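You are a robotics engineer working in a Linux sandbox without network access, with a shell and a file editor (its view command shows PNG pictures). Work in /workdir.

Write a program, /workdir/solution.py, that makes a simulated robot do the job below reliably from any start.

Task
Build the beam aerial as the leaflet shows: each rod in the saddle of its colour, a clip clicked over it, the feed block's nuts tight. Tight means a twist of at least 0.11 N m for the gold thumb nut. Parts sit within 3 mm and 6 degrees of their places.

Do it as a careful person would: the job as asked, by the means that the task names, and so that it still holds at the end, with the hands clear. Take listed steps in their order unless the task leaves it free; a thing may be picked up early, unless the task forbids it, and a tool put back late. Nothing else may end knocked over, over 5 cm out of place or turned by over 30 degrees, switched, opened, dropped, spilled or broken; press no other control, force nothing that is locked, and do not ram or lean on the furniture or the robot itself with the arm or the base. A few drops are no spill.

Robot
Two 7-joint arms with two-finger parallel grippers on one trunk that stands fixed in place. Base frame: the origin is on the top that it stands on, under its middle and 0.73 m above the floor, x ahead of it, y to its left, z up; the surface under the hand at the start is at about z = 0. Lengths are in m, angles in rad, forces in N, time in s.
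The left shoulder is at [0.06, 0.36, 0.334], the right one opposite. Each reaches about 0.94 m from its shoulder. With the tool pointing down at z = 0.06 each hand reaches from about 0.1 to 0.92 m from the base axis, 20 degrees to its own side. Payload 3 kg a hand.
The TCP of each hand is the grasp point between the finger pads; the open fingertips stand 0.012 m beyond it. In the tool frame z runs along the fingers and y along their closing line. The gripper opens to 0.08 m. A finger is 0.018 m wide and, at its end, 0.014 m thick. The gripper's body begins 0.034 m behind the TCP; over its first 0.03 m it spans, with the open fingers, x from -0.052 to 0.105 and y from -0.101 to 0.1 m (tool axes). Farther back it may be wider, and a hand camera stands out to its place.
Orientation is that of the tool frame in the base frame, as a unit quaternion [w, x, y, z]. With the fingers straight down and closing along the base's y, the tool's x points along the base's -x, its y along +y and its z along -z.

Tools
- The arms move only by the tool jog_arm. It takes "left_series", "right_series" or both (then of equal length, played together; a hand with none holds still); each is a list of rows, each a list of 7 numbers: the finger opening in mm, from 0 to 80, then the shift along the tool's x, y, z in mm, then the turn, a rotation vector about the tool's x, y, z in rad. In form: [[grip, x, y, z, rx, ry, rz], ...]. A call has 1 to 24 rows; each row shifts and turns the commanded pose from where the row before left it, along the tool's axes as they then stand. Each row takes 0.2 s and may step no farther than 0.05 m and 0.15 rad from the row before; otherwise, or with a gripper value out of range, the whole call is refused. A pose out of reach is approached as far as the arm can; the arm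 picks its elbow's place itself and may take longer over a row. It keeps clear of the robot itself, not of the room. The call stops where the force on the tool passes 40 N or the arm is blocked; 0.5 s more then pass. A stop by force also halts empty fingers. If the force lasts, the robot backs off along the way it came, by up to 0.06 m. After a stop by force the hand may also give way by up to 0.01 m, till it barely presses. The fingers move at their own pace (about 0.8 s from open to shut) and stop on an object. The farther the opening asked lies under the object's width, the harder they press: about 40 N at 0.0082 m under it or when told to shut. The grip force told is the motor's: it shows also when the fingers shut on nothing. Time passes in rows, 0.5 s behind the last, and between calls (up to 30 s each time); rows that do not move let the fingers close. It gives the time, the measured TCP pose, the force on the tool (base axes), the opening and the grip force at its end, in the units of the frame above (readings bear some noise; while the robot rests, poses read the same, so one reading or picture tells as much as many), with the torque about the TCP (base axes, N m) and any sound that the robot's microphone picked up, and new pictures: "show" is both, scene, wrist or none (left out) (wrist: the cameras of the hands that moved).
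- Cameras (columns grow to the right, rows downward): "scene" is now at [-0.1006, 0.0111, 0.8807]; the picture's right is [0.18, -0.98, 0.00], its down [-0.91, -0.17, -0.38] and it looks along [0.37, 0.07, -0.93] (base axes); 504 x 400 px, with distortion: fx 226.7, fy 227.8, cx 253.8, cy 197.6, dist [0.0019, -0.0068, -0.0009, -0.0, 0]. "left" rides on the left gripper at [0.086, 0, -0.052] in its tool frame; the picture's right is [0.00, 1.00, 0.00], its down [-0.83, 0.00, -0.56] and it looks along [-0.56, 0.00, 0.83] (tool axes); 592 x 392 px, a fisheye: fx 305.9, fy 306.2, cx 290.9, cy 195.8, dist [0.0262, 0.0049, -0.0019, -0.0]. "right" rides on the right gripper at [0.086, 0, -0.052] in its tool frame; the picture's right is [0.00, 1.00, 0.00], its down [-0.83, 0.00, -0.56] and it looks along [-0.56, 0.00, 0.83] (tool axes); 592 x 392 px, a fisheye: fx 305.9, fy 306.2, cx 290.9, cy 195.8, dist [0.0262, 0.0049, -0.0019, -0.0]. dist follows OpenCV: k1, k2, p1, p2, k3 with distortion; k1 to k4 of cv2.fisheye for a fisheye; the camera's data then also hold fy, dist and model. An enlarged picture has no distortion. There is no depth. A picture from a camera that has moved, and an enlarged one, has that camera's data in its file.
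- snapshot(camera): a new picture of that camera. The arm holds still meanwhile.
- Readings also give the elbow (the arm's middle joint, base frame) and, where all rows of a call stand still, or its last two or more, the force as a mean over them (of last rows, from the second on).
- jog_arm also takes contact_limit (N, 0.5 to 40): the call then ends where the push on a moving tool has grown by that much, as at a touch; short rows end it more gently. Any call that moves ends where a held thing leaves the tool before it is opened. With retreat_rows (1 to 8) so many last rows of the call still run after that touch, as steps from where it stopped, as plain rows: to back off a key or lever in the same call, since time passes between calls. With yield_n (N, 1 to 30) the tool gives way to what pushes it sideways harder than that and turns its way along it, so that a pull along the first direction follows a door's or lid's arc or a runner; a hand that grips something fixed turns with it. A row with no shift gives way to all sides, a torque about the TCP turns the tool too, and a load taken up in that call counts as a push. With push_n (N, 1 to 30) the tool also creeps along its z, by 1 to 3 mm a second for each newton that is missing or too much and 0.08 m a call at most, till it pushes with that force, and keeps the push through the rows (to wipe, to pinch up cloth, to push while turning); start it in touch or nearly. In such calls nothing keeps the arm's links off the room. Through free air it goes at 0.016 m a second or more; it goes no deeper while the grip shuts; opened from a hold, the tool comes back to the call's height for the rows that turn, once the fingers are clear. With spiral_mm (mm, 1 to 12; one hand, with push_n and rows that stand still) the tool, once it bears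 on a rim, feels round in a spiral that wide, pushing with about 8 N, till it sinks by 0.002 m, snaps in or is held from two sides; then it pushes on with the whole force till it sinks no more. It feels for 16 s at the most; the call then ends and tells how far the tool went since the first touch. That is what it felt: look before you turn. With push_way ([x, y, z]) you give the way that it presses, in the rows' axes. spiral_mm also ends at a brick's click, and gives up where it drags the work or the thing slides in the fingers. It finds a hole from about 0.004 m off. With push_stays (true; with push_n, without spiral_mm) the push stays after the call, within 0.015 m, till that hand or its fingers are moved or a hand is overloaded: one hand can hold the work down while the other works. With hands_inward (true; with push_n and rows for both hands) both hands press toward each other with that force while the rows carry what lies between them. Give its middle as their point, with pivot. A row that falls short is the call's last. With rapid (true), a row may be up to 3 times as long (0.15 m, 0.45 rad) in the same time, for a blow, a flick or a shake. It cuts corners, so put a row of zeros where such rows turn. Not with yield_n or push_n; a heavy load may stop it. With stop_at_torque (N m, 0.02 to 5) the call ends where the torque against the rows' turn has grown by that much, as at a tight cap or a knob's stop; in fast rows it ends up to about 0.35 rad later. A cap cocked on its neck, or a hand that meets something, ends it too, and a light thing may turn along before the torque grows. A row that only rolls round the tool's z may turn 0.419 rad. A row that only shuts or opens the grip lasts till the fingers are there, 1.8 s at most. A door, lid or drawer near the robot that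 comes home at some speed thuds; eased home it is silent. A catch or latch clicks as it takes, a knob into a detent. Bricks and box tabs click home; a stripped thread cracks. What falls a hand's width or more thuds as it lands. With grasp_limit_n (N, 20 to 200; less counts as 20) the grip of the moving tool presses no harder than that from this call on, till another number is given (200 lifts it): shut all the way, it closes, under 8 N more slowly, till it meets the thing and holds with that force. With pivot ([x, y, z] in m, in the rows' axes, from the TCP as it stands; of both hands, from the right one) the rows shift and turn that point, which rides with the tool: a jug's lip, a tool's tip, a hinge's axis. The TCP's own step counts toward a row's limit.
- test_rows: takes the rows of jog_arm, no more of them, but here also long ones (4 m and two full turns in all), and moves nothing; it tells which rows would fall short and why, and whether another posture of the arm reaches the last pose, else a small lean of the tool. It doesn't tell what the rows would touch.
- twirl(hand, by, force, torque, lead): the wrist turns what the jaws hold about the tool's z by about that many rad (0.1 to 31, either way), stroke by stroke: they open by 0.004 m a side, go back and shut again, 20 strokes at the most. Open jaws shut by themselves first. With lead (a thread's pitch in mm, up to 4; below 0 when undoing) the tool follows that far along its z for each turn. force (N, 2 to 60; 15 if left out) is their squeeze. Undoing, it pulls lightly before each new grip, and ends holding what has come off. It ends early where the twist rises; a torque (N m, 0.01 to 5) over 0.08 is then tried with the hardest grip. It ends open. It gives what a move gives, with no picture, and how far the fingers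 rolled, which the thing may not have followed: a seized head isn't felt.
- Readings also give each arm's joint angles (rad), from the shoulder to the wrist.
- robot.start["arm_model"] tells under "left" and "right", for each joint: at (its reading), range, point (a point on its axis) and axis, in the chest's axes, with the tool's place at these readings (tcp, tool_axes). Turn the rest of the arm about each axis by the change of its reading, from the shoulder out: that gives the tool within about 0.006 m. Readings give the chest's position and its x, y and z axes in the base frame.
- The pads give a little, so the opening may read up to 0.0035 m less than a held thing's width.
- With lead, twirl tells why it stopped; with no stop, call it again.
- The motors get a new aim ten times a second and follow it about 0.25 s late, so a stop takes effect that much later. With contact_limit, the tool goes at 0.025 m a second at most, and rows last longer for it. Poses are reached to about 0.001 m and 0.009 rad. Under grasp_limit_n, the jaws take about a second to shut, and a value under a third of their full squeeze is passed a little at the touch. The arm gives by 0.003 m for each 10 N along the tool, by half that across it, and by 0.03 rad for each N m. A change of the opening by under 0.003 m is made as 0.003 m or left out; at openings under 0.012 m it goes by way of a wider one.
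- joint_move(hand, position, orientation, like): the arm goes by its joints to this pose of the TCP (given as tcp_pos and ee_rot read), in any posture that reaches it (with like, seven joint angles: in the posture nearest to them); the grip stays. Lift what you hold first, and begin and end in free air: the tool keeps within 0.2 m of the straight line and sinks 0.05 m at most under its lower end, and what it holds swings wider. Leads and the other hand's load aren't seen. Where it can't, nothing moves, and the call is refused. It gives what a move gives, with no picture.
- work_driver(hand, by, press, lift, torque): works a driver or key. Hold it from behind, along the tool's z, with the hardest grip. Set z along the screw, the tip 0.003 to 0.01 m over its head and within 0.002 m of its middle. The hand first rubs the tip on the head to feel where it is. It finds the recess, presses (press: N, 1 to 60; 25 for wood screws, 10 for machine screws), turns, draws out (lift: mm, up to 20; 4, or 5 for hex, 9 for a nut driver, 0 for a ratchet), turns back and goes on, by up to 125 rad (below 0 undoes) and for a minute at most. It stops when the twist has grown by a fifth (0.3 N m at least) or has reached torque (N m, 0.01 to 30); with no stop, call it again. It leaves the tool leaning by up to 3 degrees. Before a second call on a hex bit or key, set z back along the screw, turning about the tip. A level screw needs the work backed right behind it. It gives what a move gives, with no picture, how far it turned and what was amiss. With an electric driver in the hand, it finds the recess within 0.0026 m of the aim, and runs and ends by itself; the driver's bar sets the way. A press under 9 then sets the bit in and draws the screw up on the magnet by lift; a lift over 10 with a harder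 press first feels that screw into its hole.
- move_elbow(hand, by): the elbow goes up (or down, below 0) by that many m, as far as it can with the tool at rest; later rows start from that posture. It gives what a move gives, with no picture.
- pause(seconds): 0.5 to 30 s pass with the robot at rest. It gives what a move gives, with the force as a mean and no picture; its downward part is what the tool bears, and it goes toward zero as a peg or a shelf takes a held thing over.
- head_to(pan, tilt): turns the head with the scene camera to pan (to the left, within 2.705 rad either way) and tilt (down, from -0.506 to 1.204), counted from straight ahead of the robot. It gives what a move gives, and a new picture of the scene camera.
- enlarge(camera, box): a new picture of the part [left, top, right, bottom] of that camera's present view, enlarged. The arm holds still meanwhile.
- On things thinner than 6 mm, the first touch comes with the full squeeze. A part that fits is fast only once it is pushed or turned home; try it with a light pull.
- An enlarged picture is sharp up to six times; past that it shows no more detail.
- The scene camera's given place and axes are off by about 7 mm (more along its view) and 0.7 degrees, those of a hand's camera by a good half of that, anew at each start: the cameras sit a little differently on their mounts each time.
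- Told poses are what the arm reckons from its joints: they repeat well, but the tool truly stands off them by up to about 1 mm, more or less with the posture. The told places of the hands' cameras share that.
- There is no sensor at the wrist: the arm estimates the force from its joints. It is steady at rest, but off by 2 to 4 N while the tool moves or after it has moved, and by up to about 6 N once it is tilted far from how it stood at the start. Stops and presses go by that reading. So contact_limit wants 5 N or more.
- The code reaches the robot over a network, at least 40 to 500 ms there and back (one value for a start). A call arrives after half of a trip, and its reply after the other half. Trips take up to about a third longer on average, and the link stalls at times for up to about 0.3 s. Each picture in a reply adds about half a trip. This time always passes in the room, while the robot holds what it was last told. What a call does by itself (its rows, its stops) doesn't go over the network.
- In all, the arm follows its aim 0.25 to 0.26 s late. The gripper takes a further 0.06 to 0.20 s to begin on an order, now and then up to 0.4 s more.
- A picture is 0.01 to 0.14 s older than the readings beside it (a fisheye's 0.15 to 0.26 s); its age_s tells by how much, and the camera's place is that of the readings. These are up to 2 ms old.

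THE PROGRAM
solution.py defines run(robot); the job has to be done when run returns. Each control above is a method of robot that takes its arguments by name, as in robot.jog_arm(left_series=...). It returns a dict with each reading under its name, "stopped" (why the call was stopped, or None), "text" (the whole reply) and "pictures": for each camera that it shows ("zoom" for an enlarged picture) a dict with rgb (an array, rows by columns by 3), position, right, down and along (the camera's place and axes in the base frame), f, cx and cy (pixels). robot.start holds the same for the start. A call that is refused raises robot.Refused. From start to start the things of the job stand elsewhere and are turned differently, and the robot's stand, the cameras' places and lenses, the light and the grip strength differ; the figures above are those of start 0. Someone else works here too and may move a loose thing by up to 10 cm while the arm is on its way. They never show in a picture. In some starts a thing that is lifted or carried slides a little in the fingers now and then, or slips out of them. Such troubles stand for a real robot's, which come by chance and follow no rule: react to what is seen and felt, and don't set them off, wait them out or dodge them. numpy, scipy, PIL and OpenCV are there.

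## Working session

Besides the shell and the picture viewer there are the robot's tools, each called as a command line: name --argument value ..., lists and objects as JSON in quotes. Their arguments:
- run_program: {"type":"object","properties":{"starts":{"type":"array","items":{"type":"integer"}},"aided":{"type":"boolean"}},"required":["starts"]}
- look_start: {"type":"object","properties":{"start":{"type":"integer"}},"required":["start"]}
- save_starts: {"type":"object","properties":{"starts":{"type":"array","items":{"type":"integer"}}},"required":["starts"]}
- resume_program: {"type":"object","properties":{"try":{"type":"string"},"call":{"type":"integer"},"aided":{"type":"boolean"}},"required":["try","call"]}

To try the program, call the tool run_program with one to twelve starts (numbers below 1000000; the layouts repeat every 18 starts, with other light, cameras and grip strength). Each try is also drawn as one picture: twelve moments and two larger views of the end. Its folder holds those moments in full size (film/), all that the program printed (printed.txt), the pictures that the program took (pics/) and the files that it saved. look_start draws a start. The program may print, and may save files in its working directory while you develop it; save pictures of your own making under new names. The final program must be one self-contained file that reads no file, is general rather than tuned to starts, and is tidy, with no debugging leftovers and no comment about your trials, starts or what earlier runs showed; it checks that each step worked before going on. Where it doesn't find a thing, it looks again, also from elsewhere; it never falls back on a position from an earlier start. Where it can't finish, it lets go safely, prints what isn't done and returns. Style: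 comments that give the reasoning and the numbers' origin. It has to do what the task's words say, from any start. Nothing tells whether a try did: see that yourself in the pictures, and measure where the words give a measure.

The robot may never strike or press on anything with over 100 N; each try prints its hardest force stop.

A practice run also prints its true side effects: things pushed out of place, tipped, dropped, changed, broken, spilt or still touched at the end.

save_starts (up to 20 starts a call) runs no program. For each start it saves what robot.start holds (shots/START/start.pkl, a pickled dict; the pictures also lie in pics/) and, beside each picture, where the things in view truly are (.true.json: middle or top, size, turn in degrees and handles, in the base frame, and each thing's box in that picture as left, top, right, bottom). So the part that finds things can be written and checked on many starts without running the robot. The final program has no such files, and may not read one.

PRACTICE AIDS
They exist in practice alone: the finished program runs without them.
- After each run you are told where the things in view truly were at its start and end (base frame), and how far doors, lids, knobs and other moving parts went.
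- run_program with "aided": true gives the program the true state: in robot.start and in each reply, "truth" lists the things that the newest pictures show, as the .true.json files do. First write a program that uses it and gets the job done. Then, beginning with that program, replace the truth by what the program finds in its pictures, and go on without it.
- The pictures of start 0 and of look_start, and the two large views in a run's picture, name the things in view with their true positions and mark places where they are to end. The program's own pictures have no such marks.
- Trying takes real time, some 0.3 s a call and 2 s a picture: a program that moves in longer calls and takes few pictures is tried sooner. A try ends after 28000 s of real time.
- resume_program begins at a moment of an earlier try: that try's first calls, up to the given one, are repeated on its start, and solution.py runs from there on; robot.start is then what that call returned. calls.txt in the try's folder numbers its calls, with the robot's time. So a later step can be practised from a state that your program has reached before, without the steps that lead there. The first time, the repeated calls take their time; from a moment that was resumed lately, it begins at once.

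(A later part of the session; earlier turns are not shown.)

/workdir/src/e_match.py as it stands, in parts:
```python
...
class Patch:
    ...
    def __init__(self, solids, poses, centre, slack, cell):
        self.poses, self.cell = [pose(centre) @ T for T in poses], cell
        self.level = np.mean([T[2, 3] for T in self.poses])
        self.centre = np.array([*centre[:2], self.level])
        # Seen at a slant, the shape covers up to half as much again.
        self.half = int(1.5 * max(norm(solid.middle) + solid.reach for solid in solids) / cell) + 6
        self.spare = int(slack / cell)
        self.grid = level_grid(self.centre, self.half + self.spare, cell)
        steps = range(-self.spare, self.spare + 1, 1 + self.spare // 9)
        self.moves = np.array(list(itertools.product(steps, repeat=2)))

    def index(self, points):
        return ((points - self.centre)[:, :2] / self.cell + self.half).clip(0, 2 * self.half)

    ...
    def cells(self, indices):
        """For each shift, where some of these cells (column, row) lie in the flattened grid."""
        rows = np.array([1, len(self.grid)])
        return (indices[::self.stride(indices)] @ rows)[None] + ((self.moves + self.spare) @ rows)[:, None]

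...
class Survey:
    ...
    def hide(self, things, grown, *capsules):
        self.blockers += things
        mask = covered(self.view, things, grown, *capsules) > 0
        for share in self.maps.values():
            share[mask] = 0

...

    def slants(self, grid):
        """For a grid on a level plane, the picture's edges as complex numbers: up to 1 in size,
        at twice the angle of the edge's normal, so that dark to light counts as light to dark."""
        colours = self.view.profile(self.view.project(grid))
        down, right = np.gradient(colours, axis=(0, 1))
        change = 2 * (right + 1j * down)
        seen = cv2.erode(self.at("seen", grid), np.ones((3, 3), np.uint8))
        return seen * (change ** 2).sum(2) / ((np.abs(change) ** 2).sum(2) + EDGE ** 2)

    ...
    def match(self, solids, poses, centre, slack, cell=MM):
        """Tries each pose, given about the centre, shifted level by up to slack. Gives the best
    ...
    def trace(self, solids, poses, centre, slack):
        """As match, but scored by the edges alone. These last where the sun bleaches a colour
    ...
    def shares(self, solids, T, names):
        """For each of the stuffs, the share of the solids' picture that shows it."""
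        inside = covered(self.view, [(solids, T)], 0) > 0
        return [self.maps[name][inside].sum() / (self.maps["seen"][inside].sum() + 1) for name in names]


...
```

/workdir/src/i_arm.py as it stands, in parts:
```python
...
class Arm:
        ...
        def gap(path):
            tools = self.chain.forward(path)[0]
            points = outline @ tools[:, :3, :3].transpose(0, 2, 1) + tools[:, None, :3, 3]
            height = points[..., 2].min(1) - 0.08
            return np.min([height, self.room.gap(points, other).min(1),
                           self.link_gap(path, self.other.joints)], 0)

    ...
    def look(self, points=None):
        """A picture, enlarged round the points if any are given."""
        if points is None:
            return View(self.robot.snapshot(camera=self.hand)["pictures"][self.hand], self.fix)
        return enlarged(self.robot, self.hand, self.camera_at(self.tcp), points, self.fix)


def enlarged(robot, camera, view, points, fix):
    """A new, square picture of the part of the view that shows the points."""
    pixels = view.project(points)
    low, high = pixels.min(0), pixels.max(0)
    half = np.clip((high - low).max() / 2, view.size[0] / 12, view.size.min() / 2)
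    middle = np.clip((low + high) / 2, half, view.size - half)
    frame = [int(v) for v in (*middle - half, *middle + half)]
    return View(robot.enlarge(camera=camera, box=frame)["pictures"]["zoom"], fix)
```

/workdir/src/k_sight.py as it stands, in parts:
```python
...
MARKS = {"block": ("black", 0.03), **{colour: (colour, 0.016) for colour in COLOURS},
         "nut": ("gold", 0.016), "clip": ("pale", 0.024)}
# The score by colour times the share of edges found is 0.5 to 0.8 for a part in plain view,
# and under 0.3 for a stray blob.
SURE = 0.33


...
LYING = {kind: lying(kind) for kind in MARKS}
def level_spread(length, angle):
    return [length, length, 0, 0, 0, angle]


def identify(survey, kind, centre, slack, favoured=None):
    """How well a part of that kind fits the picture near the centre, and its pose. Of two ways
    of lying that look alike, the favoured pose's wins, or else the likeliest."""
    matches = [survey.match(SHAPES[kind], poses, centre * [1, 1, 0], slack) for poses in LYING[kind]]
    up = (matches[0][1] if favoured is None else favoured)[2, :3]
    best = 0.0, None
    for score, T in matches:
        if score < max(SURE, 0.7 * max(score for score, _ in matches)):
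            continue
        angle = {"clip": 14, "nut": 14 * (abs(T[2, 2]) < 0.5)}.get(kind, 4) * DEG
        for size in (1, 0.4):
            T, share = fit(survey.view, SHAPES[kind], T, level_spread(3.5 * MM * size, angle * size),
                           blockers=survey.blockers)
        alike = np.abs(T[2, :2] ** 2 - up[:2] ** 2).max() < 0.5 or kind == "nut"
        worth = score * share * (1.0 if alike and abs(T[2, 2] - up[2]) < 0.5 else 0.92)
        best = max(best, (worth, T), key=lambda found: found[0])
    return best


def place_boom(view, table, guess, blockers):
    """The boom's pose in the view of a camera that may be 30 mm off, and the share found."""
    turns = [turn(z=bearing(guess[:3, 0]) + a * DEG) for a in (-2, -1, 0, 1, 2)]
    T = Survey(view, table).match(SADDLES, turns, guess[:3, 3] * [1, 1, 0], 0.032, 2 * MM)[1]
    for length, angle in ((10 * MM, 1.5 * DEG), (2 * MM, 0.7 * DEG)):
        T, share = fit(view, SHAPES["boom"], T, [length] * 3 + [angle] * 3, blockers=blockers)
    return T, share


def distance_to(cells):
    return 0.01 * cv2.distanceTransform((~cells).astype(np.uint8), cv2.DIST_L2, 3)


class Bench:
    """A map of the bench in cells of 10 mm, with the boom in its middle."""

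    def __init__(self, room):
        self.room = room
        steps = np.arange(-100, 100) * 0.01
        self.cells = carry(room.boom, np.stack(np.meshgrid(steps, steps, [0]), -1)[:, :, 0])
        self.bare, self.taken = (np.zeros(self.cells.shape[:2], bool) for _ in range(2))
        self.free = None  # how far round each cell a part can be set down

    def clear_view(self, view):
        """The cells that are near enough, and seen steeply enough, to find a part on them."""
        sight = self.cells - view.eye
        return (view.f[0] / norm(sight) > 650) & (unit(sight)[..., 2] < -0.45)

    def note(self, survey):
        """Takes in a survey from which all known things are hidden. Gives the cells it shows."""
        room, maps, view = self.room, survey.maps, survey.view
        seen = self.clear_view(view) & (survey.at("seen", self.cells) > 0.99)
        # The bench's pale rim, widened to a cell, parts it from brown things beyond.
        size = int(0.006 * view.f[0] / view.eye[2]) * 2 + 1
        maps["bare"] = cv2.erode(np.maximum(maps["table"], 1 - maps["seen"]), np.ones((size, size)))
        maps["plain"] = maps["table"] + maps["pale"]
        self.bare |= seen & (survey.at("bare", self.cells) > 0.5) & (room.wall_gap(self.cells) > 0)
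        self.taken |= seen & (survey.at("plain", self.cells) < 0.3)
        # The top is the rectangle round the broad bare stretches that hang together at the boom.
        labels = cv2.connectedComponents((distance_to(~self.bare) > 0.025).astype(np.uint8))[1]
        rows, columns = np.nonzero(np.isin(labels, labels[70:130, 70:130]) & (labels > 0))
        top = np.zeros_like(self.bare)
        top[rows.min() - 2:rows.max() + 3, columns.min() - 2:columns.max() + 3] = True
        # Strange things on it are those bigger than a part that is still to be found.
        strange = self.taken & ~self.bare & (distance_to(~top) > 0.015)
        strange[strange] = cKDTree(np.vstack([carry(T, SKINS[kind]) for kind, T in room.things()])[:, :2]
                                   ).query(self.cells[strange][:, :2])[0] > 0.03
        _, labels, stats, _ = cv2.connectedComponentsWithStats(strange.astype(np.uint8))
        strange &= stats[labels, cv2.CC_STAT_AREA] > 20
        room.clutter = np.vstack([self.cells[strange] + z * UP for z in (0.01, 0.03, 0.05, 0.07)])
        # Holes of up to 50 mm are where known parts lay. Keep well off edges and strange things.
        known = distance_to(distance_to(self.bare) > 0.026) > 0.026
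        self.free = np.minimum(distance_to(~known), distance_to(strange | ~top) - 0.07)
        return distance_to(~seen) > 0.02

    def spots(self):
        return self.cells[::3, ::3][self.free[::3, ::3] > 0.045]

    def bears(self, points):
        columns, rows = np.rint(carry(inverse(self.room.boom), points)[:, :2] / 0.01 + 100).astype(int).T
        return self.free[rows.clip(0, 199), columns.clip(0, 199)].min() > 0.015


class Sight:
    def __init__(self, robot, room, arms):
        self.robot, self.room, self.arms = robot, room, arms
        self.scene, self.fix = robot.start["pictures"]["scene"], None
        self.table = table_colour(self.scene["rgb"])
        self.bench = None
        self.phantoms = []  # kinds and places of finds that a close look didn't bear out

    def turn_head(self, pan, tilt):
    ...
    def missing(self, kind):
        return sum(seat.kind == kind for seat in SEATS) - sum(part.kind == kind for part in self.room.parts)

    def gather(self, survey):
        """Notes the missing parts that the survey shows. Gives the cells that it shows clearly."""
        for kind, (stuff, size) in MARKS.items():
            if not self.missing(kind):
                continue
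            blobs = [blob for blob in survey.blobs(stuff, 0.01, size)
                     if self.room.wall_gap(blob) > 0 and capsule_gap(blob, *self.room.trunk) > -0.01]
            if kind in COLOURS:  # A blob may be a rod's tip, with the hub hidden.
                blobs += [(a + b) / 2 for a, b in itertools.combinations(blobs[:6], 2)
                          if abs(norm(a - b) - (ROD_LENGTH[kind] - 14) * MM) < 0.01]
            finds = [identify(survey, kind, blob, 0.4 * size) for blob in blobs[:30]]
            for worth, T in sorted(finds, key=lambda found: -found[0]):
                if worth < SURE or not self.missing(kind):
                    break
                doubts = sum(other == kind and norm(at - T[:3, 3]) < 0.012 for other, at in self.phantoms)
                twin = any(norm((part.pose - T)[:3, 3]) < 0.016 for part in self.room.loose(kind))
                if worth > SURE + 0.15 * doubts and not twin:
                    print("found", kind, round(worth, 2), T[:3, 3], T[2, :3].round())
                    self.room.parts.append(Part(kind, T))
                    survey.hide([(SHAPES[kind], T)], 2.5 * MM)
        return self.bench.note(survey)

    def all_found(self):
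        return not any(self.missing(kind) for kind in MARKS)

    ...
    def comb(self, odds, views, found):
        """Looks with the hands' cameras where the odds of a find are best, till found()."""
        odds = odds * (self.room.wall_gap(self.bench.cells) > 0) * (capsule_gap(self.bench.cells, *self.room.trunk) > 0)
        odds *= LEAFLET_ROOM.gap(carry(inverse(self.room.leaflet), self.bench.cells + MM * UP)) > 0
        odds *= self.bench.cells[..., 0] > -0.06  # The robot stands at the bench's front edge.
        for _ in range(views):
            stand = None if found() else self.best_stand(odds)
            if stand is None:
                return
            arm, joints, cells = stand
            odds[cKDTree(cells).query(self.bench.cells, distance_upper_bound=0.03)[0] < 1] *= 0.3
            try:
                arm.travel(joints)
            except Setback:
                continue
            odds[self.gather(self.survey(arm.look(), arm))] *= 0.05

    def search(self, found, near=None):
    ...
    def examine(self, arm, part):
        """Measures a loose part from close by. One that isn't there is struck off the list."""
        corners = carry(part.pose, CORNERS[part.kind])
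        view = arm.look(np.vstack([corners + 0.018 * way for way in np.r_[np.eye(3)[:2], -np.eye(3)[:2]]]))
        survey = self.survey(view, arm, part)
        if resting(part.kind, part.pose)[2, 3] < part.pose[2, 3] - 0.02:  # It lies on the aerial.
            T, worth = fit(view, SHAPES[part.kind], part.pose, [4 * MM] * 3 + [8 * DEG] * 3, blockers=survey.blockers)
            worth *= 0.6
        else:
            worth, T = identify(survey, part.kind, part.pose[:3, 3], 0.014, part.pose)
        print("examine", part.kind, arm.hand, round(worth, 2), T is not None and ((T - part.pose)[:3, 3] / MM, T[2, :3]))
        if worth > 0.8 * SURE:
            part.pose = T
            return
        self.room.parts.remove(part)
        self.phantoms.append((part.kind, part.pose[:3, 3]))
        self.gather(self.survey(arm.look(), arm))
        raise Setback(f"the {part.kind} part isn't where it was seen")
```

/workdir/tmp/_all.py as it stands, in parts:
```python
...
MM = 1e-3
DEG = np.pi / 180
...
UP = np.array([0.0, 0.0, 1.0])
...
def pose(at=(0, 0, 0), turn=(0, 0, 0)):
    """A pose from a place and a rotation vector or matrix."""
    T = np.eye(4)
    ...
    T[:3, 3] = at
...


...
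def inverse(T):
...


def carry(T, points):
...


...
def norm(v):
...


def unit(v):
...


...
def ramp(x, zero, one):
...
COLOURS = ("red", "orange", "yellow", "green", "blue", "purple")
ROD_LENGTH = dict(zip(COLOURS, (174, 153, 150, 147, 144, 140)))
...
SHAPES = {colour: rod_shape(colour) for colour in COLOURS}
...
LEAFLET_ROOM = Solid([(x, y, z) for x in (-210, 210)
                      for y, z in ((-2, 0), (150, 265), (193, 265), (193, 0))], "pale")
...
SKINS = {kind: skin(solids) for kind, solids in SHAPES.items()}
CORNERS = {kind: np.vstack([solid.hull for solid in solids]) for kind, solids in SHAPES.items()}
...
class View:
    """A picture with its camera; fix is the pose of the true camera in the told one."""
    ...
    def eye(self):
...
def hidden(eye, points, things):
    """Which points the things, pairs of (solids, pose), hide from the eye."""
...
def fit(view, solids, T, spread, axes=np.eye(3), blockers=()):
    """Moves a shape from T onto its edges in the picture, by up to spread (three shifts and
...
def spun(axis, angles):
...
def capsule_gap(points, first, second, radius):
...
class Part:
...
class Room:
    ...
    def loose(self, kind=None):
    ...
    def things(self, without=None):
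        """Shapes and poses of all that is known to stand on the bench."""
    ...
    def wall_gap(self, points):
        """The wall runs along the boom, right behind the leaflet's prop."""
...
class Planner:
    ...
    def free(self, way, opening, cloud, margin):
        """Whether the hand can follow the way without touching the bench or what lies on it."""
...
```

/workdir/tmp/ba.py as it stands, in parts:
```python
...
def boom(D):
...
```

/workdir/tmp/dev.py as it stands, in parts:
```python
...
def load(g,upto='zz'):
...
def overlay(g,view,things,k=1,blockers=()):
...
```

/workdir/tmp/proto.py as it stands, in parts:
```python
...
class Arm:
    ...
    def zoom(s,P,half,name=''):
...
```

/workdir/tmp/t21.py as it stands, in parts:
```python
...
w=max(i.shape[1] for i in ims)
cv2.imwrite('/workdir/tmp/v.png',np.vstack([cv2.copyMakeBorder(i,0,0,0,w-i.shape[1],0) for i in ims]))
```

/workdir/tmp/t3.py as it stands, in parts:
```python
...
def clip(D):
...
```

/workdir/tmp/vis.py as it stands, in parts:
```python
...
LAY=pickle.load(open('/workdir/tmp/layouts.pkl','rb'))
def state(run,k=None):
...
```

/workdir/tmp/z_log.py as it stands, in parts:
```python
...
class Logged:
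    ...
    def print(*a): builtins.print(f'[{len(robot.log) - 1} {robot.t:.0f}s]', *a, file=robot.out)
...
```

```bash
cd /workdir; export OMP_NUM_THREADS=1 OPENBLAS_NUM_THREADS=1; python3 - <<'E'
p='src/k_sight.py'; s=open(p).read()
s=s.replace('''# The score by colour times the share of edges found is 0.5 to 0.8 for a part in plain view,
# and under 0.3 for a stray blob.
SURE = 0.33
''','''# A find's worth is its score times the share of its outline that a fit bears out. That is 0.5
# to 0.8 for a part in plain view, about 0.25 in glaring sun, and under 0.3 for a stray blob.
SURE, DOUBTFUL = 0.33, 0.17
''')
a=s.index('def identify('); b=s.index('def place_boom')
s=s[:a]+'''def tinted(survey, kind, T):
    """How far, from 0 to 1, the colours bear out a find by edges. The sun leaves a part its
    colour only on the sides, a tenth of what is seen; in shade a clip's back can look black."""
    stuff = SHAPES[kind][0].stuff
    solids = [solid for solid in SHAPES[kind] if solid.stuff == stuff]
    own, *others = survey.shares(solids, T, [stuff, *COLOURS])
    if stuff in ("pale", "black"):
        return ramp(own, 0.15, 0.35)
    return ramp(own, 0.02, 0.12) * (own > 0.8 * max(others))


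def identify(survey, kind, centre, slack, favoured=None):
    """The worth and the pose of the best find of that kind near the centre. Of two ways of lying
    that look alike, the favoured pose's wins, or else the likeliest."""
    matches = []
    for poses in LYING[kind]:
        matches.append(survey.match(SHAPES[kind], poses, centre * [1, 1, 0], slack))
        score, T = survey.trace(SHAPES[kind], poses, centre * [1, 1, 0], slack)
        matches.append((score * tinted(survey, kind, T), T))
    up = (matches[0][1] if favoured is None else favoured)[2, :3]
    best = 0.0, None
    for score, T in matches:
        if score < max(0.3, 0.7 * max(score for score, _ in matches)):
            continue
        angle = {"clip": 14, "nut": 14 * (abs(T[2, 2]) < 0.5)}.get(kind, 4) * DEG
        for size in (1, 0.4):
            T, share = fit(survey.view, SHAPES[kind], T, level_spread(3.5 * MM * size, angle * size),
                           blockers=survey.blockers)
        alike = np.abs(T[2, :2] ** 2 - up[:2] ** 2).max() < 0.5 or kind == "nut"
        worth = score * share * (1.0 if alike and abs(T[2, 2] - up[2]) < 0.5 else 0.92)
        best = max(best, (worth, T), key=lambda found: found[0])
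    return best


'''+s[b:]
a=s.index('    def gather(self, survey):'); b=s.index('    def all_found')
s=s[:a]+'''    def within_reach(self, points):
        """The robot stands at the bench's front edge, and an arm reaches 0.94 m."""
        room = self.room
        reach = np.min([norm(points - arm.chain.shoulder) for arm in self.arms], 0)
        return ((points[..., 0] > -0.03) & (reach < 0.94) & (room.wall_gap(points) > 0)
                & (capsule_gap(points, *room.trunk) > -0.01))

    def close_up(self, arm, kind, T, without=None):
        """The survey of an enlarged picture of a part at T, by the arm's camera or the head's."""
        corners = carry(T, CORNERS[kind])
        points = np.vstack([corners + 0.018 * way for way in np.r_[np.eye(3)[:2], -np.eye(3)[:2]]])
        view = arm.look(points) if arm else enlarged(
            self.robot, "scene", View(self.scene, self.fix), points, self.fix)
        return self.survey(view, arm, without)

    def take_finds(self, survey, arm, kind, places, slack):
        """Notes the missing parts of a kind that lie at the places. A doubtful find gets a
        second look, enlarged, which is sharper and is exposed for that spot."""
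        finds = [identify(survey, kind, place, slack) for place in places]
        done, looks = [part.pose for part in self.room.loose(kind)], 0
        for worth, T in sorted(finds, key=lambda found: -found[0]):
            if worth < DOUBTFUL or not self.missing(kind):
                break
            if any(norm((other - T)[:3, 3]) < 0.016 for other in done):
                continue
            done.append(T)
            need = SURE + 0.12 * sum(other == kind and norm(at - T[:3, 3]) < 0.012
                                     for other, at in self.phantoms)
            if worth < need + 0.05 and looks < 3:
                looks += 1
                print("doubt", kind, round(worth, 2), T[:3, 3])
                worth, T = identify(self.close_up(arm, kind, T), kind, T[:3, 3], 0.008)
            if worth > need:
                print("found", kind, round(worth, 2), T[:3, 3], T[2, :3].round())
                self.room.parts.append(Part(kind, T))
                survey.hide([(SHAPES[kind], T)], 2.5 * MM)

    def gather(self, survey, arm=None):
        """Notes the missing parts that the survey shows: by their colours, and failing that, by
        knots of edges with bench round them. Gives the cells that it shows clearly."""
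        for kind, (stuff, size) in MARKS.items():
            if not self.missing(kind):
                continue
            blobs = [blob for blob in survey.blobs(stuff, 0.01, size) if self.within_reach(blob)]
            if kind in COLOURS:  # A blob may be a rod's tip, with the hub hidden.
                blobs += [(a + b) / 2 for a, b in itertools.combinations(blobs[:6], 2)
                          if abs(norm(a - b) - (ROD_LENGTH[kind] - 14) * MM) < 0.01]
            self.take_finds(survey, arm, kind, blobs[:24], 0.4 * size)
        for kind in filter(self.missing, MARKS):
            knots = [knot for knot in survey.knots(0.008)
                     if self.within_reach(knot) and survey.around("table", knot, 0.035) > 0.55]
            self.take_finds(survey, arm, kind, knots[:20], 0.02)
        return self.bench.note(survey)

'''+s[b:]
s=s.replace('''        odds = odds * (self.room.wall_gap(self.bench.cells) > 0) * (capsule_gap(self.bench.cells, *self.room.trunk) > 0)
        odds *= LEAFLET_ROOM.gap(carry(inverse(self.room.leaflet), self.bench.cells + MM * UP)) > 0
        odds *= self.bench.cells[..., 0] > -0.06  # The robot stands at the bench's front edge.
''','''        odds = odds * self.within_reach(self.bench.cells)
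        odds *= LEAFLET_ROOM.gap(carry(inverse(self.room.leaflet), self.bench.cells + MM * UP)) > 0
''')
s=s.replace("odds[self.gather(self.survey(arm.look(), arm))] *= 0.05","odds[self.gather(self.survey(arm.look(), arm), arm)] *= 0.05")
s=s.replace('''        corners = carry(part.pose, CORNERS[part.kind])
        view = arm.look(np.vstack([corners + 0.018 * way for way in np.r_[np.eye(3)[:2], -np.eye(3)[:2]]]))
        survey = self.survey(view, arm, part)
''','''        survey = self.close_up(arm, part.kind, part.pose, part)
''').replace("T, worth = fit(view, SHAPES[part.kind], part.pose, [4","T, worth = fit(survey.view, SHAPES[part.kind], part.pose, [4").replace("self.gather(self.survey(arm.look(), arm))\n","self.gather(self.survey(arm.look(), arm), arm)\n")
open(p,'w').write(s)
p='src/e_match.py'; s=open(p).read()
s=s.replace('''    def slants(self, grid):''','''    def around(self, name, centre, radius):
        """The share of a level ring round the centre that shows the stuff."""
        ring = centre + radius * spun(UP, np.arange(0, 360, 10) * DEG)[None, :, 0]
        return self.at(name, ring).sum() / (self.at("seen", ring).sum() + 1)

    def slants(self, grid):''')
open(p,'w').write(s)
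p='src/i_arm.py'; s=open(p).read()
s=s.replace("view.size[0] / 12,","view.size[0] / 20,")
open(p,'w').write(s)
E
cat > tmp/t23.py <<'E'
from vis import *
import json,re
# sunlit close-ups of run 018, with run 017's calibration
job,view,_=state('017_start0'); S=job.sight
for f,kind,at in [(f,k,at) for fs,(k,at) in zip(np.reshape(sorted(glob.glob('/workdir/runs/018_start0/pics/*zoom.png')),(3,3)),(('orange',(0.364,-0.305)),('yellow',(0.112,-0.225)),('clip',(0.267,-0.224)))) for f in fs[1:]]:
    j=json.load(open(f[:-4]+'.json')); 
    if 'position' not in j: print(j); break
    j['rgb']=cv2.imread(f)[...,::-1].copy(); v=View(j,S.fix); sv=S.survey(v)
    for k in ([kind] if kind=='clip' else ['orange','yellow']):
        w,T=identify(sv,k,np.array([*at,0.007]),0.008)
        print(kind,k,round(w,2),T is not None and (T[:2,3].round(3),np.round(sv.shares([s for s in SHAPES[k] if s.stuff==SHAPES[k][0].stuff],T,['orange','yellow','pale']),2)))
# all examinations
for run in sys.argv[1:]:
    last=None
    for l in open(f'/workdir/runs/{run}/out.txt'):
        if ' MOVE ' in l: last=[float(x) for x in re.findall(r'\[([^\]]*)\]',l)[-2].split()]
        if ' examine ' in l:
            k=int(l.split()[0][1:]); kind=l.split()[3]; old=float(l.split()[5])
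            if old>0.45: continue
            job,v,arm=state(run,k); sv=job.sight.survey(v,arm); w,T=identify(sv,kind,np.array(last),0.014)
            print(run[4:],k,kind,old,'->',round(w,2),T is not None and (((T[:3,3]-last)/MM).round(1),T[2,:3].round()))
E
cd tmp; (python3 t23.py 017_start0 017_start2 > o1.txt 2>&1 &  python3 t23.py 017_start1 017_start7 > o2.txt 2>&1; wait); cat o1.txt; tail -n +11 o2.txt
```

```text
orange orange 0.5 (array([ 0.364, -0.307]), array([0.3 , 0.  , 0.49], dtype=float32))
orange yellow 0.21 (array([ 0.364, -0.307]), array([0.29, 0.  , 0.49], dtype=float32))
orange orange 0.49 (array([ 0.364, -0.307]), array([0.29, 0.  , 0.43], dtype=float32))
orange yellow 0.24 (array([ 0.364, -0.307]), array([0.28, 0.  , 0.45], dtype=float32))
yellow orange 0.25 (array([ 0.113, -0.227]), array([0.09, 0.21, 0.6 ], dtype=float32))
yellow yellow 0.52 (array([ 0.113, -0.227]), array([0.09, 0.21, 0.6 ], dtype=float32))
yellow orange 0.25 (array([ 0.113, -0.227]), array([0.11, 0.23, 0.52], dtype=float32))
yellow yellow 0.52 (array([ 0.113, -0.227]), array([0.11, 0.23, 0.54], dtype=float32))
clip clip 0.62 (array([ 0.267, -0.226]), array([0.  , 0.  , 0.67], dtype=float32))
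clip clip 0.66 (array([ 0.267, -0.226]), array([0.  , 0.  , 0.61], dtype=float32))
start0 544 clip 0.3 -> 0.52 (array([ 0.3, -1.6, -0. ]), array([0., 1., 0.]))
start0 557 clip 0.36 -> 0.34 (array([-0.6,  1.5,  0. ]), array([0., 0., 1.]))
start0 625 clip 0.11 -> 0.21 (array([-1.6,  9.3, -5.6]), array([0., 1., 0.]))
start0 642 clip 0.03 -> 0.41 (array([ 0. , -0.4, -0. ]), array([0., 1., 0.]))
start0 646 clip 0.39 -> 0.54 (array([-0.2, -0.4, -0. ]), array([0., 1., 0.]))
start0 659 clip 0.4 -> 0.45 (array([ 2. , -1.7, -0. ]), array([0., 1., 0.]))
start0 664 clip 0.39 -> 0.47 (array([-0.2,  0.1, -0. ]), array([0., 1., 0.]))
start0 672 clip 0.41 -> 0.46 (array([ 0. ,  0.3, -0. ]), array([0., 1., 0.]))
start0 677 clip 0.38 -> 0.43 (array([ 0.3,  0. , -0. ]), array([0., 1., 0.]))
start0 860 clip 0.08 -> 0.2 (array([-1.2, -0.7, -0. ]), array([0., 1., 0.]))
start0 864 clip 0.05 -> 0.34 (array([-0.2,  1.2, -0. ]), array([0., 1., 0.]))
start2 72 clip 0.45 -> 0.45 (array([ 0.4,  0.4, -0. ]), array([0., 1., 0.]))
start2 95 clip 0.44 -> 0.44 (array([-0.4,  0.3, -0. ]), array([0., 1., 0.]))
start2 100 clip 0.44 -> 0.44 (array([ 0.1, -0.1, -0. ]), array([0., 1., 0.]))
start2 131 clip 0.43 -> 0.43 (array([ 0.1,  0.5, -0. ]), array([0., 1., 0.]))
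start2 145 clip 0.39 -> 0.54 (array([-0. ,  0.2, -0. ]), array([0., 1., 0.]))
start2 188 clip 0.2 -> 0.4 (array([ 0.5,  1. , -0. ]), array([0., 1., 0.]))
start2 340 clip 0.41 -> 0.41 (array([-3. , -3.5, -0. ]), array([0., 1., 0.]))
start1 224 clip 0.4 -> 0.49 (array([-0.2, -0.2,  0. ]), array([0., 1., 0.]))
start1 327 red 0.45 -> 0.55 (array([ 0.4, -0.4,  0. ]), array([0., 0., 1.]))
start1 468 clip 0.17 -> 0.28 (array([ 1. , -1.4,  0. ]), array([0., 1., 0.]))
start1 612 clip 0.44 -> 0.44 (array([ 2.8,  0.4, -0. ]), array([0., 1., 0.]))
start1 645 clip 0.15 -> 0.16 (array([-2.4,  1.6, -0. ]), array([0., 1., 0.]))
start1 678 clip 0.41 -> 0.32 (array([-12.3,  -2.7,  -0.1]), array([0., 1., 0.]))
start7 32 green 0.35 -> 0.55 (array([ 0.6, -0.6, -0. ]), array([0., 0., 1.]))
start7 39 green 0.35 -> 0.55 (array([-0.2, -0.7, -0. ]), array([0., 0., 1.]))
start7 58 green 0.33 -> 0.57 (array([ 0.9,  0.1, -0. ]), array([0., 0., 1.]))
start7 65 green 0.33 -> 0.6 (array([-0.4, -0. , -0. ]), array([0., 0., 1.]))
start7 127 clip 0.0 -> 0.0 False
start7 130 clip 0.0 -> 0.27 (array([-0.6,  0.1, -0. ]), array([0., 1., 0.]))
start7 147 red 0.41 -> 0.54 (array([-0.9, -1.1,  0. ]), array([0., 0., 1.]))
start7 161 orange 0.35 -> 0.37 (array([-1.1,  1.7, -0. ]), array([0., 0., 1.]))
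start7 222 purple 0.44 -> 0.51 (array([1.6, 0.9, 0. ]), array([0., 0., 1.]))
start7 242 clip 0.36 -> 0.58 (array([-0. ,  0.5, -0. ]), array([0., 1., 0.]))
start7 256 clip 0.0 -> 0.0 False
start7 259 clip 0.0 -> 0.35 (array([ 1.4,  2.1, -0. ]), array([0., 1., 0.]))
start7 263 clip 0.42 -> 0.52 (array([-0.4,  0.7, -0. ]), array([0., 1., 0.]))
start7 277 clip 0.0 -> 0.32 (array([ 1.6,  2.2, -0. ]), array([0., 1., 0.]))
start7 340 clip 0.17 -> 0.49 (array([-0.2,  1.2, -0. ]), array([0., 1., 0.]))
start7 343 clip 0.33 -> 0.53 (array([ 0.1,  1.6, -0. ]), array([0., 1., 0.]))
start7 376 clip 0.16 -> 0.16 (array([-0.9, -0.2, -0. ]), array([0., 1., 0.]))
start7 394 clip 0.16 -> 0.34 (array([ 0.4,  0.7, -0. ]), array([0., 1., 0.]))
start7 1172 clip 0.11 -> 0.29 (array([-0.2,  0.4, -0. ]), array([0., 1., 0.]))
```

```bash
cd /workdir; export OMP_NUM_THREADS=1 OPENBLAS_NUM_THREADS=1; cat > tmp/t24.py <<'E'
from vis import *
import re
ims=[]
for a in sys.argv[1:]:
    run,k=a.split(':'); k=int(k); run='017_start'+run
    for l in open(f'/workdir/runs/{run}/out.txt'):
        if ' MOVE ' in l: last=np.array([float(x) for x in re.findall(r'\[([^\]]*)\]',l)[-2].split()])
        if ' examine ' in l and int(l.split()[0][1:])==k: kind=l.split()[3]; break
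    job,v,arm=state(run,k); sv=job.sight.survey(v,arm); o=[]
    for poses in LYING[kind]:
        c,_=sv.match(SHAPES[kind],poses,last*[1,1,0],0.014); e,T=sv.trace(SHAPES[kind],poses,last*[1,1,0],0.014)
        for size in (1,0.4): T,sh=fit(v,SHAPES[kind],T,level_spread(3.5*MM*size,14*DEG*size),blockers=sv.blockers)
        e2=sv.trace(SHAPES[kind],[pose(T[:3,3]*UP,T[:3,:3])],T[:3,3]*[1,1,0],0.001)[0]
        o.append(f"c{c:.2f} e{e:.2f}/{e2:.2f} s{sh:.2f} p{sv.shares(SHAPES[kind],T,['pale'])[0]:.2f}")
    print(a,' | '.join(o))
    w,T=identify(sv,kind,last,0.014)
    im=overlay(globals(),v,[(SHAPES[kind],T)] if T is not None else []); im=cv2.resize(im,(360,360),interpolation=cv2.INTER_AREA); cv2.putText(im,a,(5,20),0,0.6,(0,255,255),2); ims.append(im)
while len(ims)%4: ims.append(0*ims[0])
cv2.imwrite('/workdir/tmp/v.png',np.vstack([np.hstack(ims[i:i+4]) for i in range(0,len(ims),4)]))
E
cd tmp; python3 t24.py 1:645 1:468 7:376 7:130 7:256 7:127 0:860 0:557 0:625 1:678 7:1172 7:277
```

```text
1:645 c0.34 e0.51/0.63 s0.85 p0.34 | c0.27 e0.31/0.29 s0.28 p0.16 | c0.34 e0.37/0.26 s0.32 p0.16 | c0.16 e0.28/0.34 s0.24 p0.14
1:468 c0.32 e0.48/0.64 s0.86 p0.33 | c0.29 e0.33/0.20 s0.31 p0.16 | c0.33 e0.39/0.32 s0.55 p0.32 | c0.15 e0.37/0.30 s0.31 p0.14
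7:376 c0.34 e0.43/0.84 s0.88 p0.37 | c0.24 e0.36/0.35 s0.57 p0.21 | c0.30 e0.38/0.44 s0.52 p0.32 | c0.14 e0.39/0.27 s0.24 p0.09
7:130 c0.31 e0.34/0.54 s0.87 p0.33 | c0.23 e0.30/0.36 s0.35 p0.08 | c0.23 e0.28/0.43 s0.53 p0.15 | c0.27 e0.39/0.47 s0.47 p0.08
7:256 c0.29 e0.43/0.81 s0.86 p0.30 | c0.25 e0.29/0.41 s0.42 p0.27 | c0.28 e0.34/0.36 s0.52 p0.28 | c0.13 e0.30/0.23 s0.29 p0.13
7:127 c0.00 e0.04/0.04 s0.00 p0.00 | c0.00 e0.05/0.06 s0.00 p0.00 | c0.00 e0.04/0.05 s0.00 p0.00 | c0.00 e0.05/0.05 s0.00 p0.00
0:860 c0.35 e0.31/0.44 s0.65 p0.61 | c0.28 e0.33/0.37 s0.30 p0.51 | c0.30 e0.32/0.32 s0.28 p0.50 | c0.30 e0.36/0.37 s0.30 p0.46
0:557 c0.42 e0.30/0.34 s0.32 p0.12 | c0.53 e0.55/0.55 s0.67 p0.86 | c0.39 e0.28/0.21 s0.27 p0.56 | c0.31 e0.42/0.40 s0.18 p0.56
0:625 c0.39 e0.45/0.44 s0.47 p0.63 | c0.26 e0.40/0.44 s0.46 p0.42 | c0.26 e0.35/0.29 s0.34 p0.49 | c0.29 e0.41/0.26 s0.34 p0.56
1:678 c0.44 e0.41/0.44 s0.50 p0.23 | c0.41 e0.36/0.44 s0.53 p0.41 | c0.28 e0.31/0.39 s0.48 p0.21 | c0.27 e0.37/0.30 s0.42 p0.23
7:1172 c0.42 e0.35/0.37 s0.37 p0.33 | c0.35 e0.39/0.36 s0.50 p0.42 | c0.36 e0.27/0.30 s0.40 p0.26 | c0.24 e0.30/0.33 s0.32 p0.20
7:277 c0.31 e0.55/0.70 s0.87 p0.31 | c0.24 e0.32/0.35 s0.28 p0.15 | c0.28 e0.31/0.34 s0.51 p0.29 | c0.13 e0.30/0.19 s0.22 p0.14
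```

View /workdir/tmp/v.png

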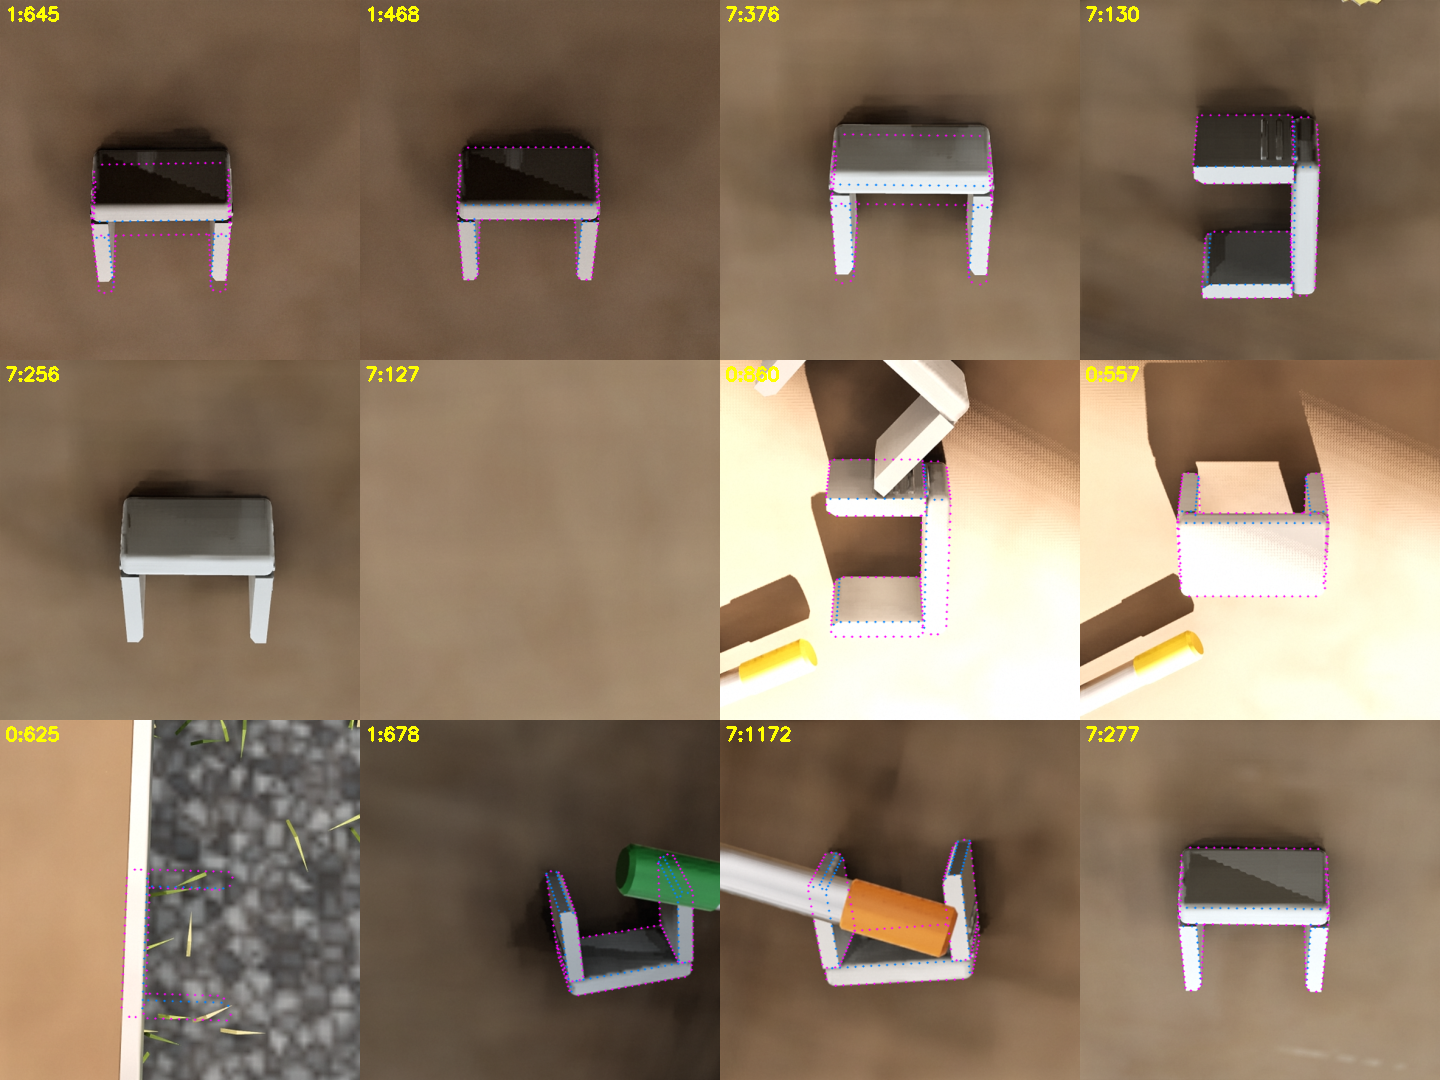

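```bash
cd /workdir; export OMP_NUM_THREADS=1 OPENBLAS_NUM_THREADS=1; python3 - <<'E'
p='src/k_sight.py'; s=open(p).read()
a=s.index('def identify('); b=s.index('def place_boom')
s=s[:a]+'''def identify(survey, kind, centre, slack, favoured=None):
    """The worth and the pose of the best find of that kind near the centre, by its colours or,
    if these leave doubt, by its edges. Of two ways of lying that look alike, the favoured
    pose's wins, or else the likeliest."""
    solids, best = SHAPES[kind], (0.0, None)
    up = (LYING[kind][0][0] if favoured is None else favoured)[2, :3]
    for way in (survey.match, survey.trace):
        matches = [way(solids, poses, centre * [1, 1, 0], slack) for poses in LYING[kind]]
        for score, T in matches:
            if score < max(0.28, 0.72 * max(score for score, _ in matches)):
                continue
            angle = {"clip": 14, "nut": 14 * (abs(T[2, 2]) < 0.5)}.get(kind, 4) * DEG
            for size in (1, 0.4):
                T, share = fit(survey.view, solids, T, level_spread(3.5 * MM * size, angle * size),
                               blockers=survey.blockers)
            if way == survey.trace:  # Edges are thin, so it is the fitted pose's score that counts.
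                score = way(solids, [T], np.zeros(3), MM)[0] * tinted(survey, kind, T)
            alike = np.abs(T[2, :2] ** 2 - up[:2] ** 2).max() < 0.5 or kind == "nut"
            worth = score * share * (1.0 if alike and abs(T[2, 2] - up[2]) < 0.5 else 0.92)
            best = max(best, (worth, T), key=lambda found: found[0])
        if best[0] > 0.55:
            break
    return best


'''+s[b:]
s=s.replace("return ramp(own, 0.15, 0.35)","return ramp(own, 0.1, 0.25)")
# bench top
a=s.index('class Bench:'); b=s.index('class Sight:')
s=s[:a]+'''class Bench:
    """A map of the bench in cells of 10 mm, with the boom in its middle."""

    def __init__(self, room):
        self.room = room
        steps = np.arange(-100, 100) * 0.01
        self.cells = carry(room.boom, np.stack(np.meshgrid(steps, steps, [0]), -1)[:, :, 0])
        self.bare, self.taken, self.top = np.zeros((3, *self.cells.shape[:2]), bool)
        self.free = None  # how far round each cell a part can be set down

    def index(self, points):
        local = carry(inverse(self.room.boom), points)
        return tuple(np.rint(local[..., k] / 0.01 + 100).astype(int).clip(0, 199) for k in (1, 0))

    def shown(self, survey):
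        """The cells that are near enough, and seen steeply enough, to find a part on them."""
        sight = self.cells - survey.view.eye
        return ((survey.view.f[0] / norm(sight) > 650) & (unit(sight)[..., 2] < -0.45)
                & (survey.at("seen", self.cells) > 0.99))

    def note_top(self, survey):
        """The top is the rectangle round the broad bare stretches that hang together at the boom.
        The bench's pale rim, widened to a cell, parts it from brown things beyond."""
        maps, view = survey.maps, survey.view
        size = int(0.006 * view.f[0] / view.eye[2]) * 2 + 1
        maps["bare"] = cv2.erode(np.maximum(maps["table"], 1 - maps["seen"]), np.ones((size, size)))
        self.bare |= (self.shown(survey) & (survey.at("bare", self.cells) > 0.5)
                      & (self.room.wall_gap(self.cells) > 0))
        labels = cv2.connectedComponents((distance_to(~self.bare) > 0.025).astype(np.uint8))[1]
        rows, columns = np.nonzero(np.isin(labels, labels[70:130, 70:130]) & (labels > 0))
        self.top[rows.min() - 2:rows.max() + 3, columns.min() - 2:columns.max() + 3] = True

    def note_clutter(self, survey):
        """Takes in a survey from which all known things are hidden. Strange things are those that
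        are left, if they are bigger than a part that is still to be found."""
        room = self.room
        plain = survey.at("table", self.cells) + survey.at("pale", self.cells)
        self.taken |= self.shown(survey) & (plain < 0.3)
        strange = self.taken & ~self.bare & (distance_to(~self.top) > 0.015)
        known = cKDTree(np.vstack([carry(T, SKINS[kind])[:, :2] for kind, T in room.things()]))
        strange[strange] = known.query(self.cells[strange][:, :2])[0] > 0.03
        _, labels, stats, _ = cv2.connectedComponentsWithStats(strange.astype(np.uint8))
        strange &= stats[labels, cv2.CC_STAT_AREA] > 20
        room.clutter = np.vstack([self.cells[strange] + z * UP for z in (0.01, 0.03, 0.05, 0.07)])
        # Holes of up to 50 mm are where known parts lay. Keep well off edges and strange things.
        level = distance_to(distance_to(self.bare) > 0.026) > 0.026
        self.free = np.minimum(distance_to(~level), distance_to(strange | ~self.top) - 0.07)

    def spots(self):
        return self.cells[::3, ::3][self.free[::3, ::3] > 0.045]

    def bears(self, points):
        return self.free[self.index(points)].min() > 0.015


'''+s[b:]
s=s.replace('''        knots of edges with bench round them. Gives the cells that it shows clearly."""
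''','''        knots of edges. Gives the cells that it shows clearly."""
        bench = self.bench
        bench.note_top(survey)

        def on_bench(places):
            return list(places[self.within_reach(places) & bench.top[bench.index(places)]])

''')
s=s.replace("blobs = [blob for blob in survey.blobs(stuff, 0.01, size) if self.within_reach(blob)]","blobs = on_bench(survey.blobs(stuff, 0.01, size))")
s=s.replace('''            knots = [knot for knot in survey.knots(0.008)
                     if self.within_reach(knot) and survey.around("table", knot, 0.035) > 0.55]
            self.take_finds(survey, arm, kind, knots[:20], 0.02)
        return self.bench.note(survey)
''','''            self.take_finds(survey, arm, kind, on_bench(survey.knots(0.008))[:24], 0.02)
        bench.note_clutter(survey)
        return distance_to(~bench.shown(survey)) > 0.02
''')
open(p,'w').write(s)
p='src/e_match.py'; s=open(p).read()
a=s.index('    def around('); b=s.index('    def slants(')
s=s[:a]+s[b:]
s=s.replace('''        self.level = np.mean([T[2, 3] for T in self.poses])
        self.centre = np.array([*centre[:2], self.level])
''','''        self.centre = np.mean([T[:3, 3] for T in self.poses], 0)
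        self.level = self.centre[2]
''')
open(p,'w').write(s)
E
cat > tmp/t25.py <<'E'
from vis import *
# gather on the saved mosaics; close-ups are cut from the mosaic itself
for run in sys.argv[1:]:
    job,view,_=state(run); S=job.sight; parts=LAY[int(run.split('start')[1])%18]['parts']
    S.close_up=lambda arm,kind,T,without=None: S.survey(view)
    t=time.time(); S.gather(S.survey(view)); print(run,'cpu',round(time.time()-t,1),'missing',[k for k in MARKS if S.missing(k)])
    print([f"{p.kind} {min(norm((P-p.pose)[:2,3]) for k,P in parts if k==p.kind)*1e3:.1f}" for p in job.room.parts])
    top=S.bench.cells[S.bench.top]; print('top',top.min(0),top.max(0),len(job.room.clutter))
E
cd tmp; (python3 t25.py 017_start0 017_start2 > o1.txt 2>&1 &  python3 t25.py 017_start1 017_start7 > o2.txt 2>&1; wait); cat o1.txt o2.txt | grep -v "^found [a-z]* 0.[5-9]"; (python3 t23.py 017_start0 017_start2 > o1.txt 2>&1 &  python3 t23.py 017_start1 017_start7 > o2.txt 2>&1; wait); (cat o1.txt; tail -n +11 o2.txt) | awk '$6<0.4' | cut -c1-100
```

```text
doubt orange 0.32 [ 0.3594 -0.2956  0.0069]
doubt yellow 0.31 [ 0.1117 -0.2254  0.0069]
doubt clip 0.28 [ 0.6952 -0.4597  0.008 ]
doubt clip 0.24 [0.3237 0.4728 0.0103]
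doubt orange 0.3 [ 0.3633 -0.3075  0.0069]
doubt orange 0.18 [ 0.2971 -0.3113  0.0069]
found clip 0.44 [ 0.2671 -0.2254  0.008 ] [0. 1. 0.]
017_start0 cpu 45.7 missing ['orange', 'yellow']
['block 1.0', 'red 0.7', 'green 1.6', 'blue 1.7', 'purple 0.6', 'nut 1.0', 'nut 1.2', 'clip 1.3', 'clip 1.7', 'clip 1.1', 'clip 1.6', 'clip 1.5', 'clip 1.4']
top [-0.0602 -0.6933  0.    ] [0.7501 0.6569 0.    ] 512
doubt clip 0.22 [ 0.7007 -0.5635  0.008 ]
found clip 0.4 [ 0.4221 -0.1196  0.008 ] [0. 1. 0.]
017_start2 cpu 24.8 missing ['nut']
['block 1.3', 'red 0.6', 'orange 3.5', 'yellow 3.5', 'green 1.0', 'blue 1.6', 'purple 1.1', 'nut 1.8', 'clip 2.7', 'clip 2.2', 'clip 2.6', 'clip 1.9', 'clip 2.8', 'clip 1.9']
top [-0.0598 -0.7235  0.    ] [0.7703 0.5565 0.    ] 484
doubt clip 0.24 [ 0.6479 -0.4599  0.008 ]
doubt clip 0.24 [ 0.6485 -0.4585  0.008 ]
doubt clip 0.18 [0.3688 0.159  0.0136]
017_start1 cpu 28.1 missing ['clip']
['block 1.6', 'red 2.7', 'orange 2.4', 'yellow 2.2', 'green 2.4', 'blue 2.8', 'purple 1.9', 'nut 1.8', 'nut 1.7', 'clip 1.7', 'clip 1.7', 'clip 1.5', 'clip 1.5', 'clip 2.1']
top [-0.0499 -0.7933  0.    ] [0.7217 0.6475 0.    ] 672
found clip 0.43 [ 0.3459 -0.0106  0.008 ] [0. 1. 0.]
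017_start7 cpu 14.9 missing []
['block 1.3', 'red 1.2', 'orange 1.3', 'yellow 1.3', 'green 2.0', 'blue 0.6', 'purple 1.1', 'nut 1.0', 'nut 1.1', 'clip 0.2', 'clip 1.4', 'clip 0.4', 'clip 0.9', 'clip 0.1', 'clip 1.0']
top [-0.3022 -0.892   0.    ] [1.1187 0.5296 0.    ] 188
orange orange 0.51 (array([ 0.364, -0.307]), array([0.3 , 0.  , 0.49], dtype=float32))
orange yellow 0.21 (array([ 0.364, -0.307]), array([0.29, 0.  , 0.49], dtype=float32))
orange orange 0.55 (array([ 0.364, -0.307]), array([0.29, 0.  , 0.43], dtype=float32))
orange yellow 0.24 (array([ 0.364, -0.307]), array([0.28, 0.  , 0.45], dtype=float32))
yellow orange 0.25 (array([ 0.113, -0.227]), array([0.09, 0.21, 0.6 ], dtype=float32))
yellow yellow 0.5 (array([ 0.113, -0.227]), array([0.09, 0.21, 0.6 ], dtype=float32))
yellow orange 0.25 (array([ 0.113, -0.227]), array([0.11, 0.23, 0.52], dtype=float32))
yellow yellow 0.51 (array([ 0.113, -0.227]), array([0.11, 0.23, 0.54], dtype=float32))
clip clip 0.6 (array([ 0.267, -0.226]), array([0.  , 0.  , 0.67], dtype=float32))
clip clip 0.64 (array([ 0.267, -0.226]), array([0.  , 0.  , 0.61], dtype=float32))
start0 557 clip 0.36 -> 0.34 (array([-0.6,  1.5,  0. ]), array([0., 0., 1.]))
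start0 625 clip 0.11 -> 0.21 (array([-1.6,  9.3, -5.6]), array([0., 1., 0.]))
start0 860 clip 0.08 -> 0.29 (array([-1.2, -0.7, -0. ]), array([0., 1., 0.]))
start1 678 clip 0.41 -> 0.32 (array([-12.3,  -2.7,  -0.1]), array([0., 1., 0.]))
start7 127 clip 0.0 -> 0.0 False
start7 1172 clip 0.11 -> 0.29 (array([-0.2,  0.4, -0. ]), array([0., 1., 0.]))
```

```bash
cd /workdir; python3 -c "
import pickle,numpy as np
s=pickle.load(open('shots/0/start.pkl','rb')); print(np.array(s['arm_model']['left']['range']).T)"; for r in 017_start0 017_start1 017_start2 017_start7; do grep -h "REFUSED" runs/$r/out.txt | sed 's/^[^R]*REFUSED//' | cut -c1-160; done | sed 's/[0-9.]\+/N/g' | sort | uniq -c | sort -rn | head; tail -12 tmp/plan_test.py; grep -h "heard" runs/017*/out.txt | grep -o "[a-z_]* heard: [a-z, ]*" | sort | uniq -c;  grep -h "twirl" runs/017_start1/out.txt | head -4 | cut -c1-300
```

```text
[[-2.86234 -1.72788 -2.86234  0.10472 -2.86234 -0.57596 -3.64774]
 [ 2.86234  1.72788  2.86234  3.03687  2.86234  3.12414  2.07694]]
    313  joint_move it found no way there; nothing moved
            for meth,pl in itertools.product((Planner.fitting_move,Planner.tipping_move,Planner.clearing_move),pls):
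                m=meth(pl); part=pl.part
                if m: break
            if not m: out.append('FAIL:'+seat.name); stats['fail']+=1; break
            do(part,seat,m)
            if room.built(seat): break
        else: out.append('LOOP:'+seat.name); stats['fail']+=1
    stats['cpu']=time.time()-t
    if verbose or stats['fail']: print(n,[a.az for a in arms],{k:round(v) for k,v in stats.items()},' '.join(out),flush=True)
    return stats
if __name__=='__main__':
    for n in map(int,sys.argv[1:]): play(n)
      1 jog_arm heard: pop 
      6 jog_arm heard: snap
     10 jog_arm heard: snap 
      1 joint_move heard: thud 
[274 556s]    . twirl fingers rolled: 14.992 | strokes: 6
[275 616s]    . twirl fingers rolled: 14.992 | strokes: 6
[276 662s]    . twirl fingers rolled: 8.081 | strokes: 5 | stopped: the twist at the wrist rose to the torque asked for
[291 737s]    . twirl fingers rolled: 14.992 | strokes: 6
```

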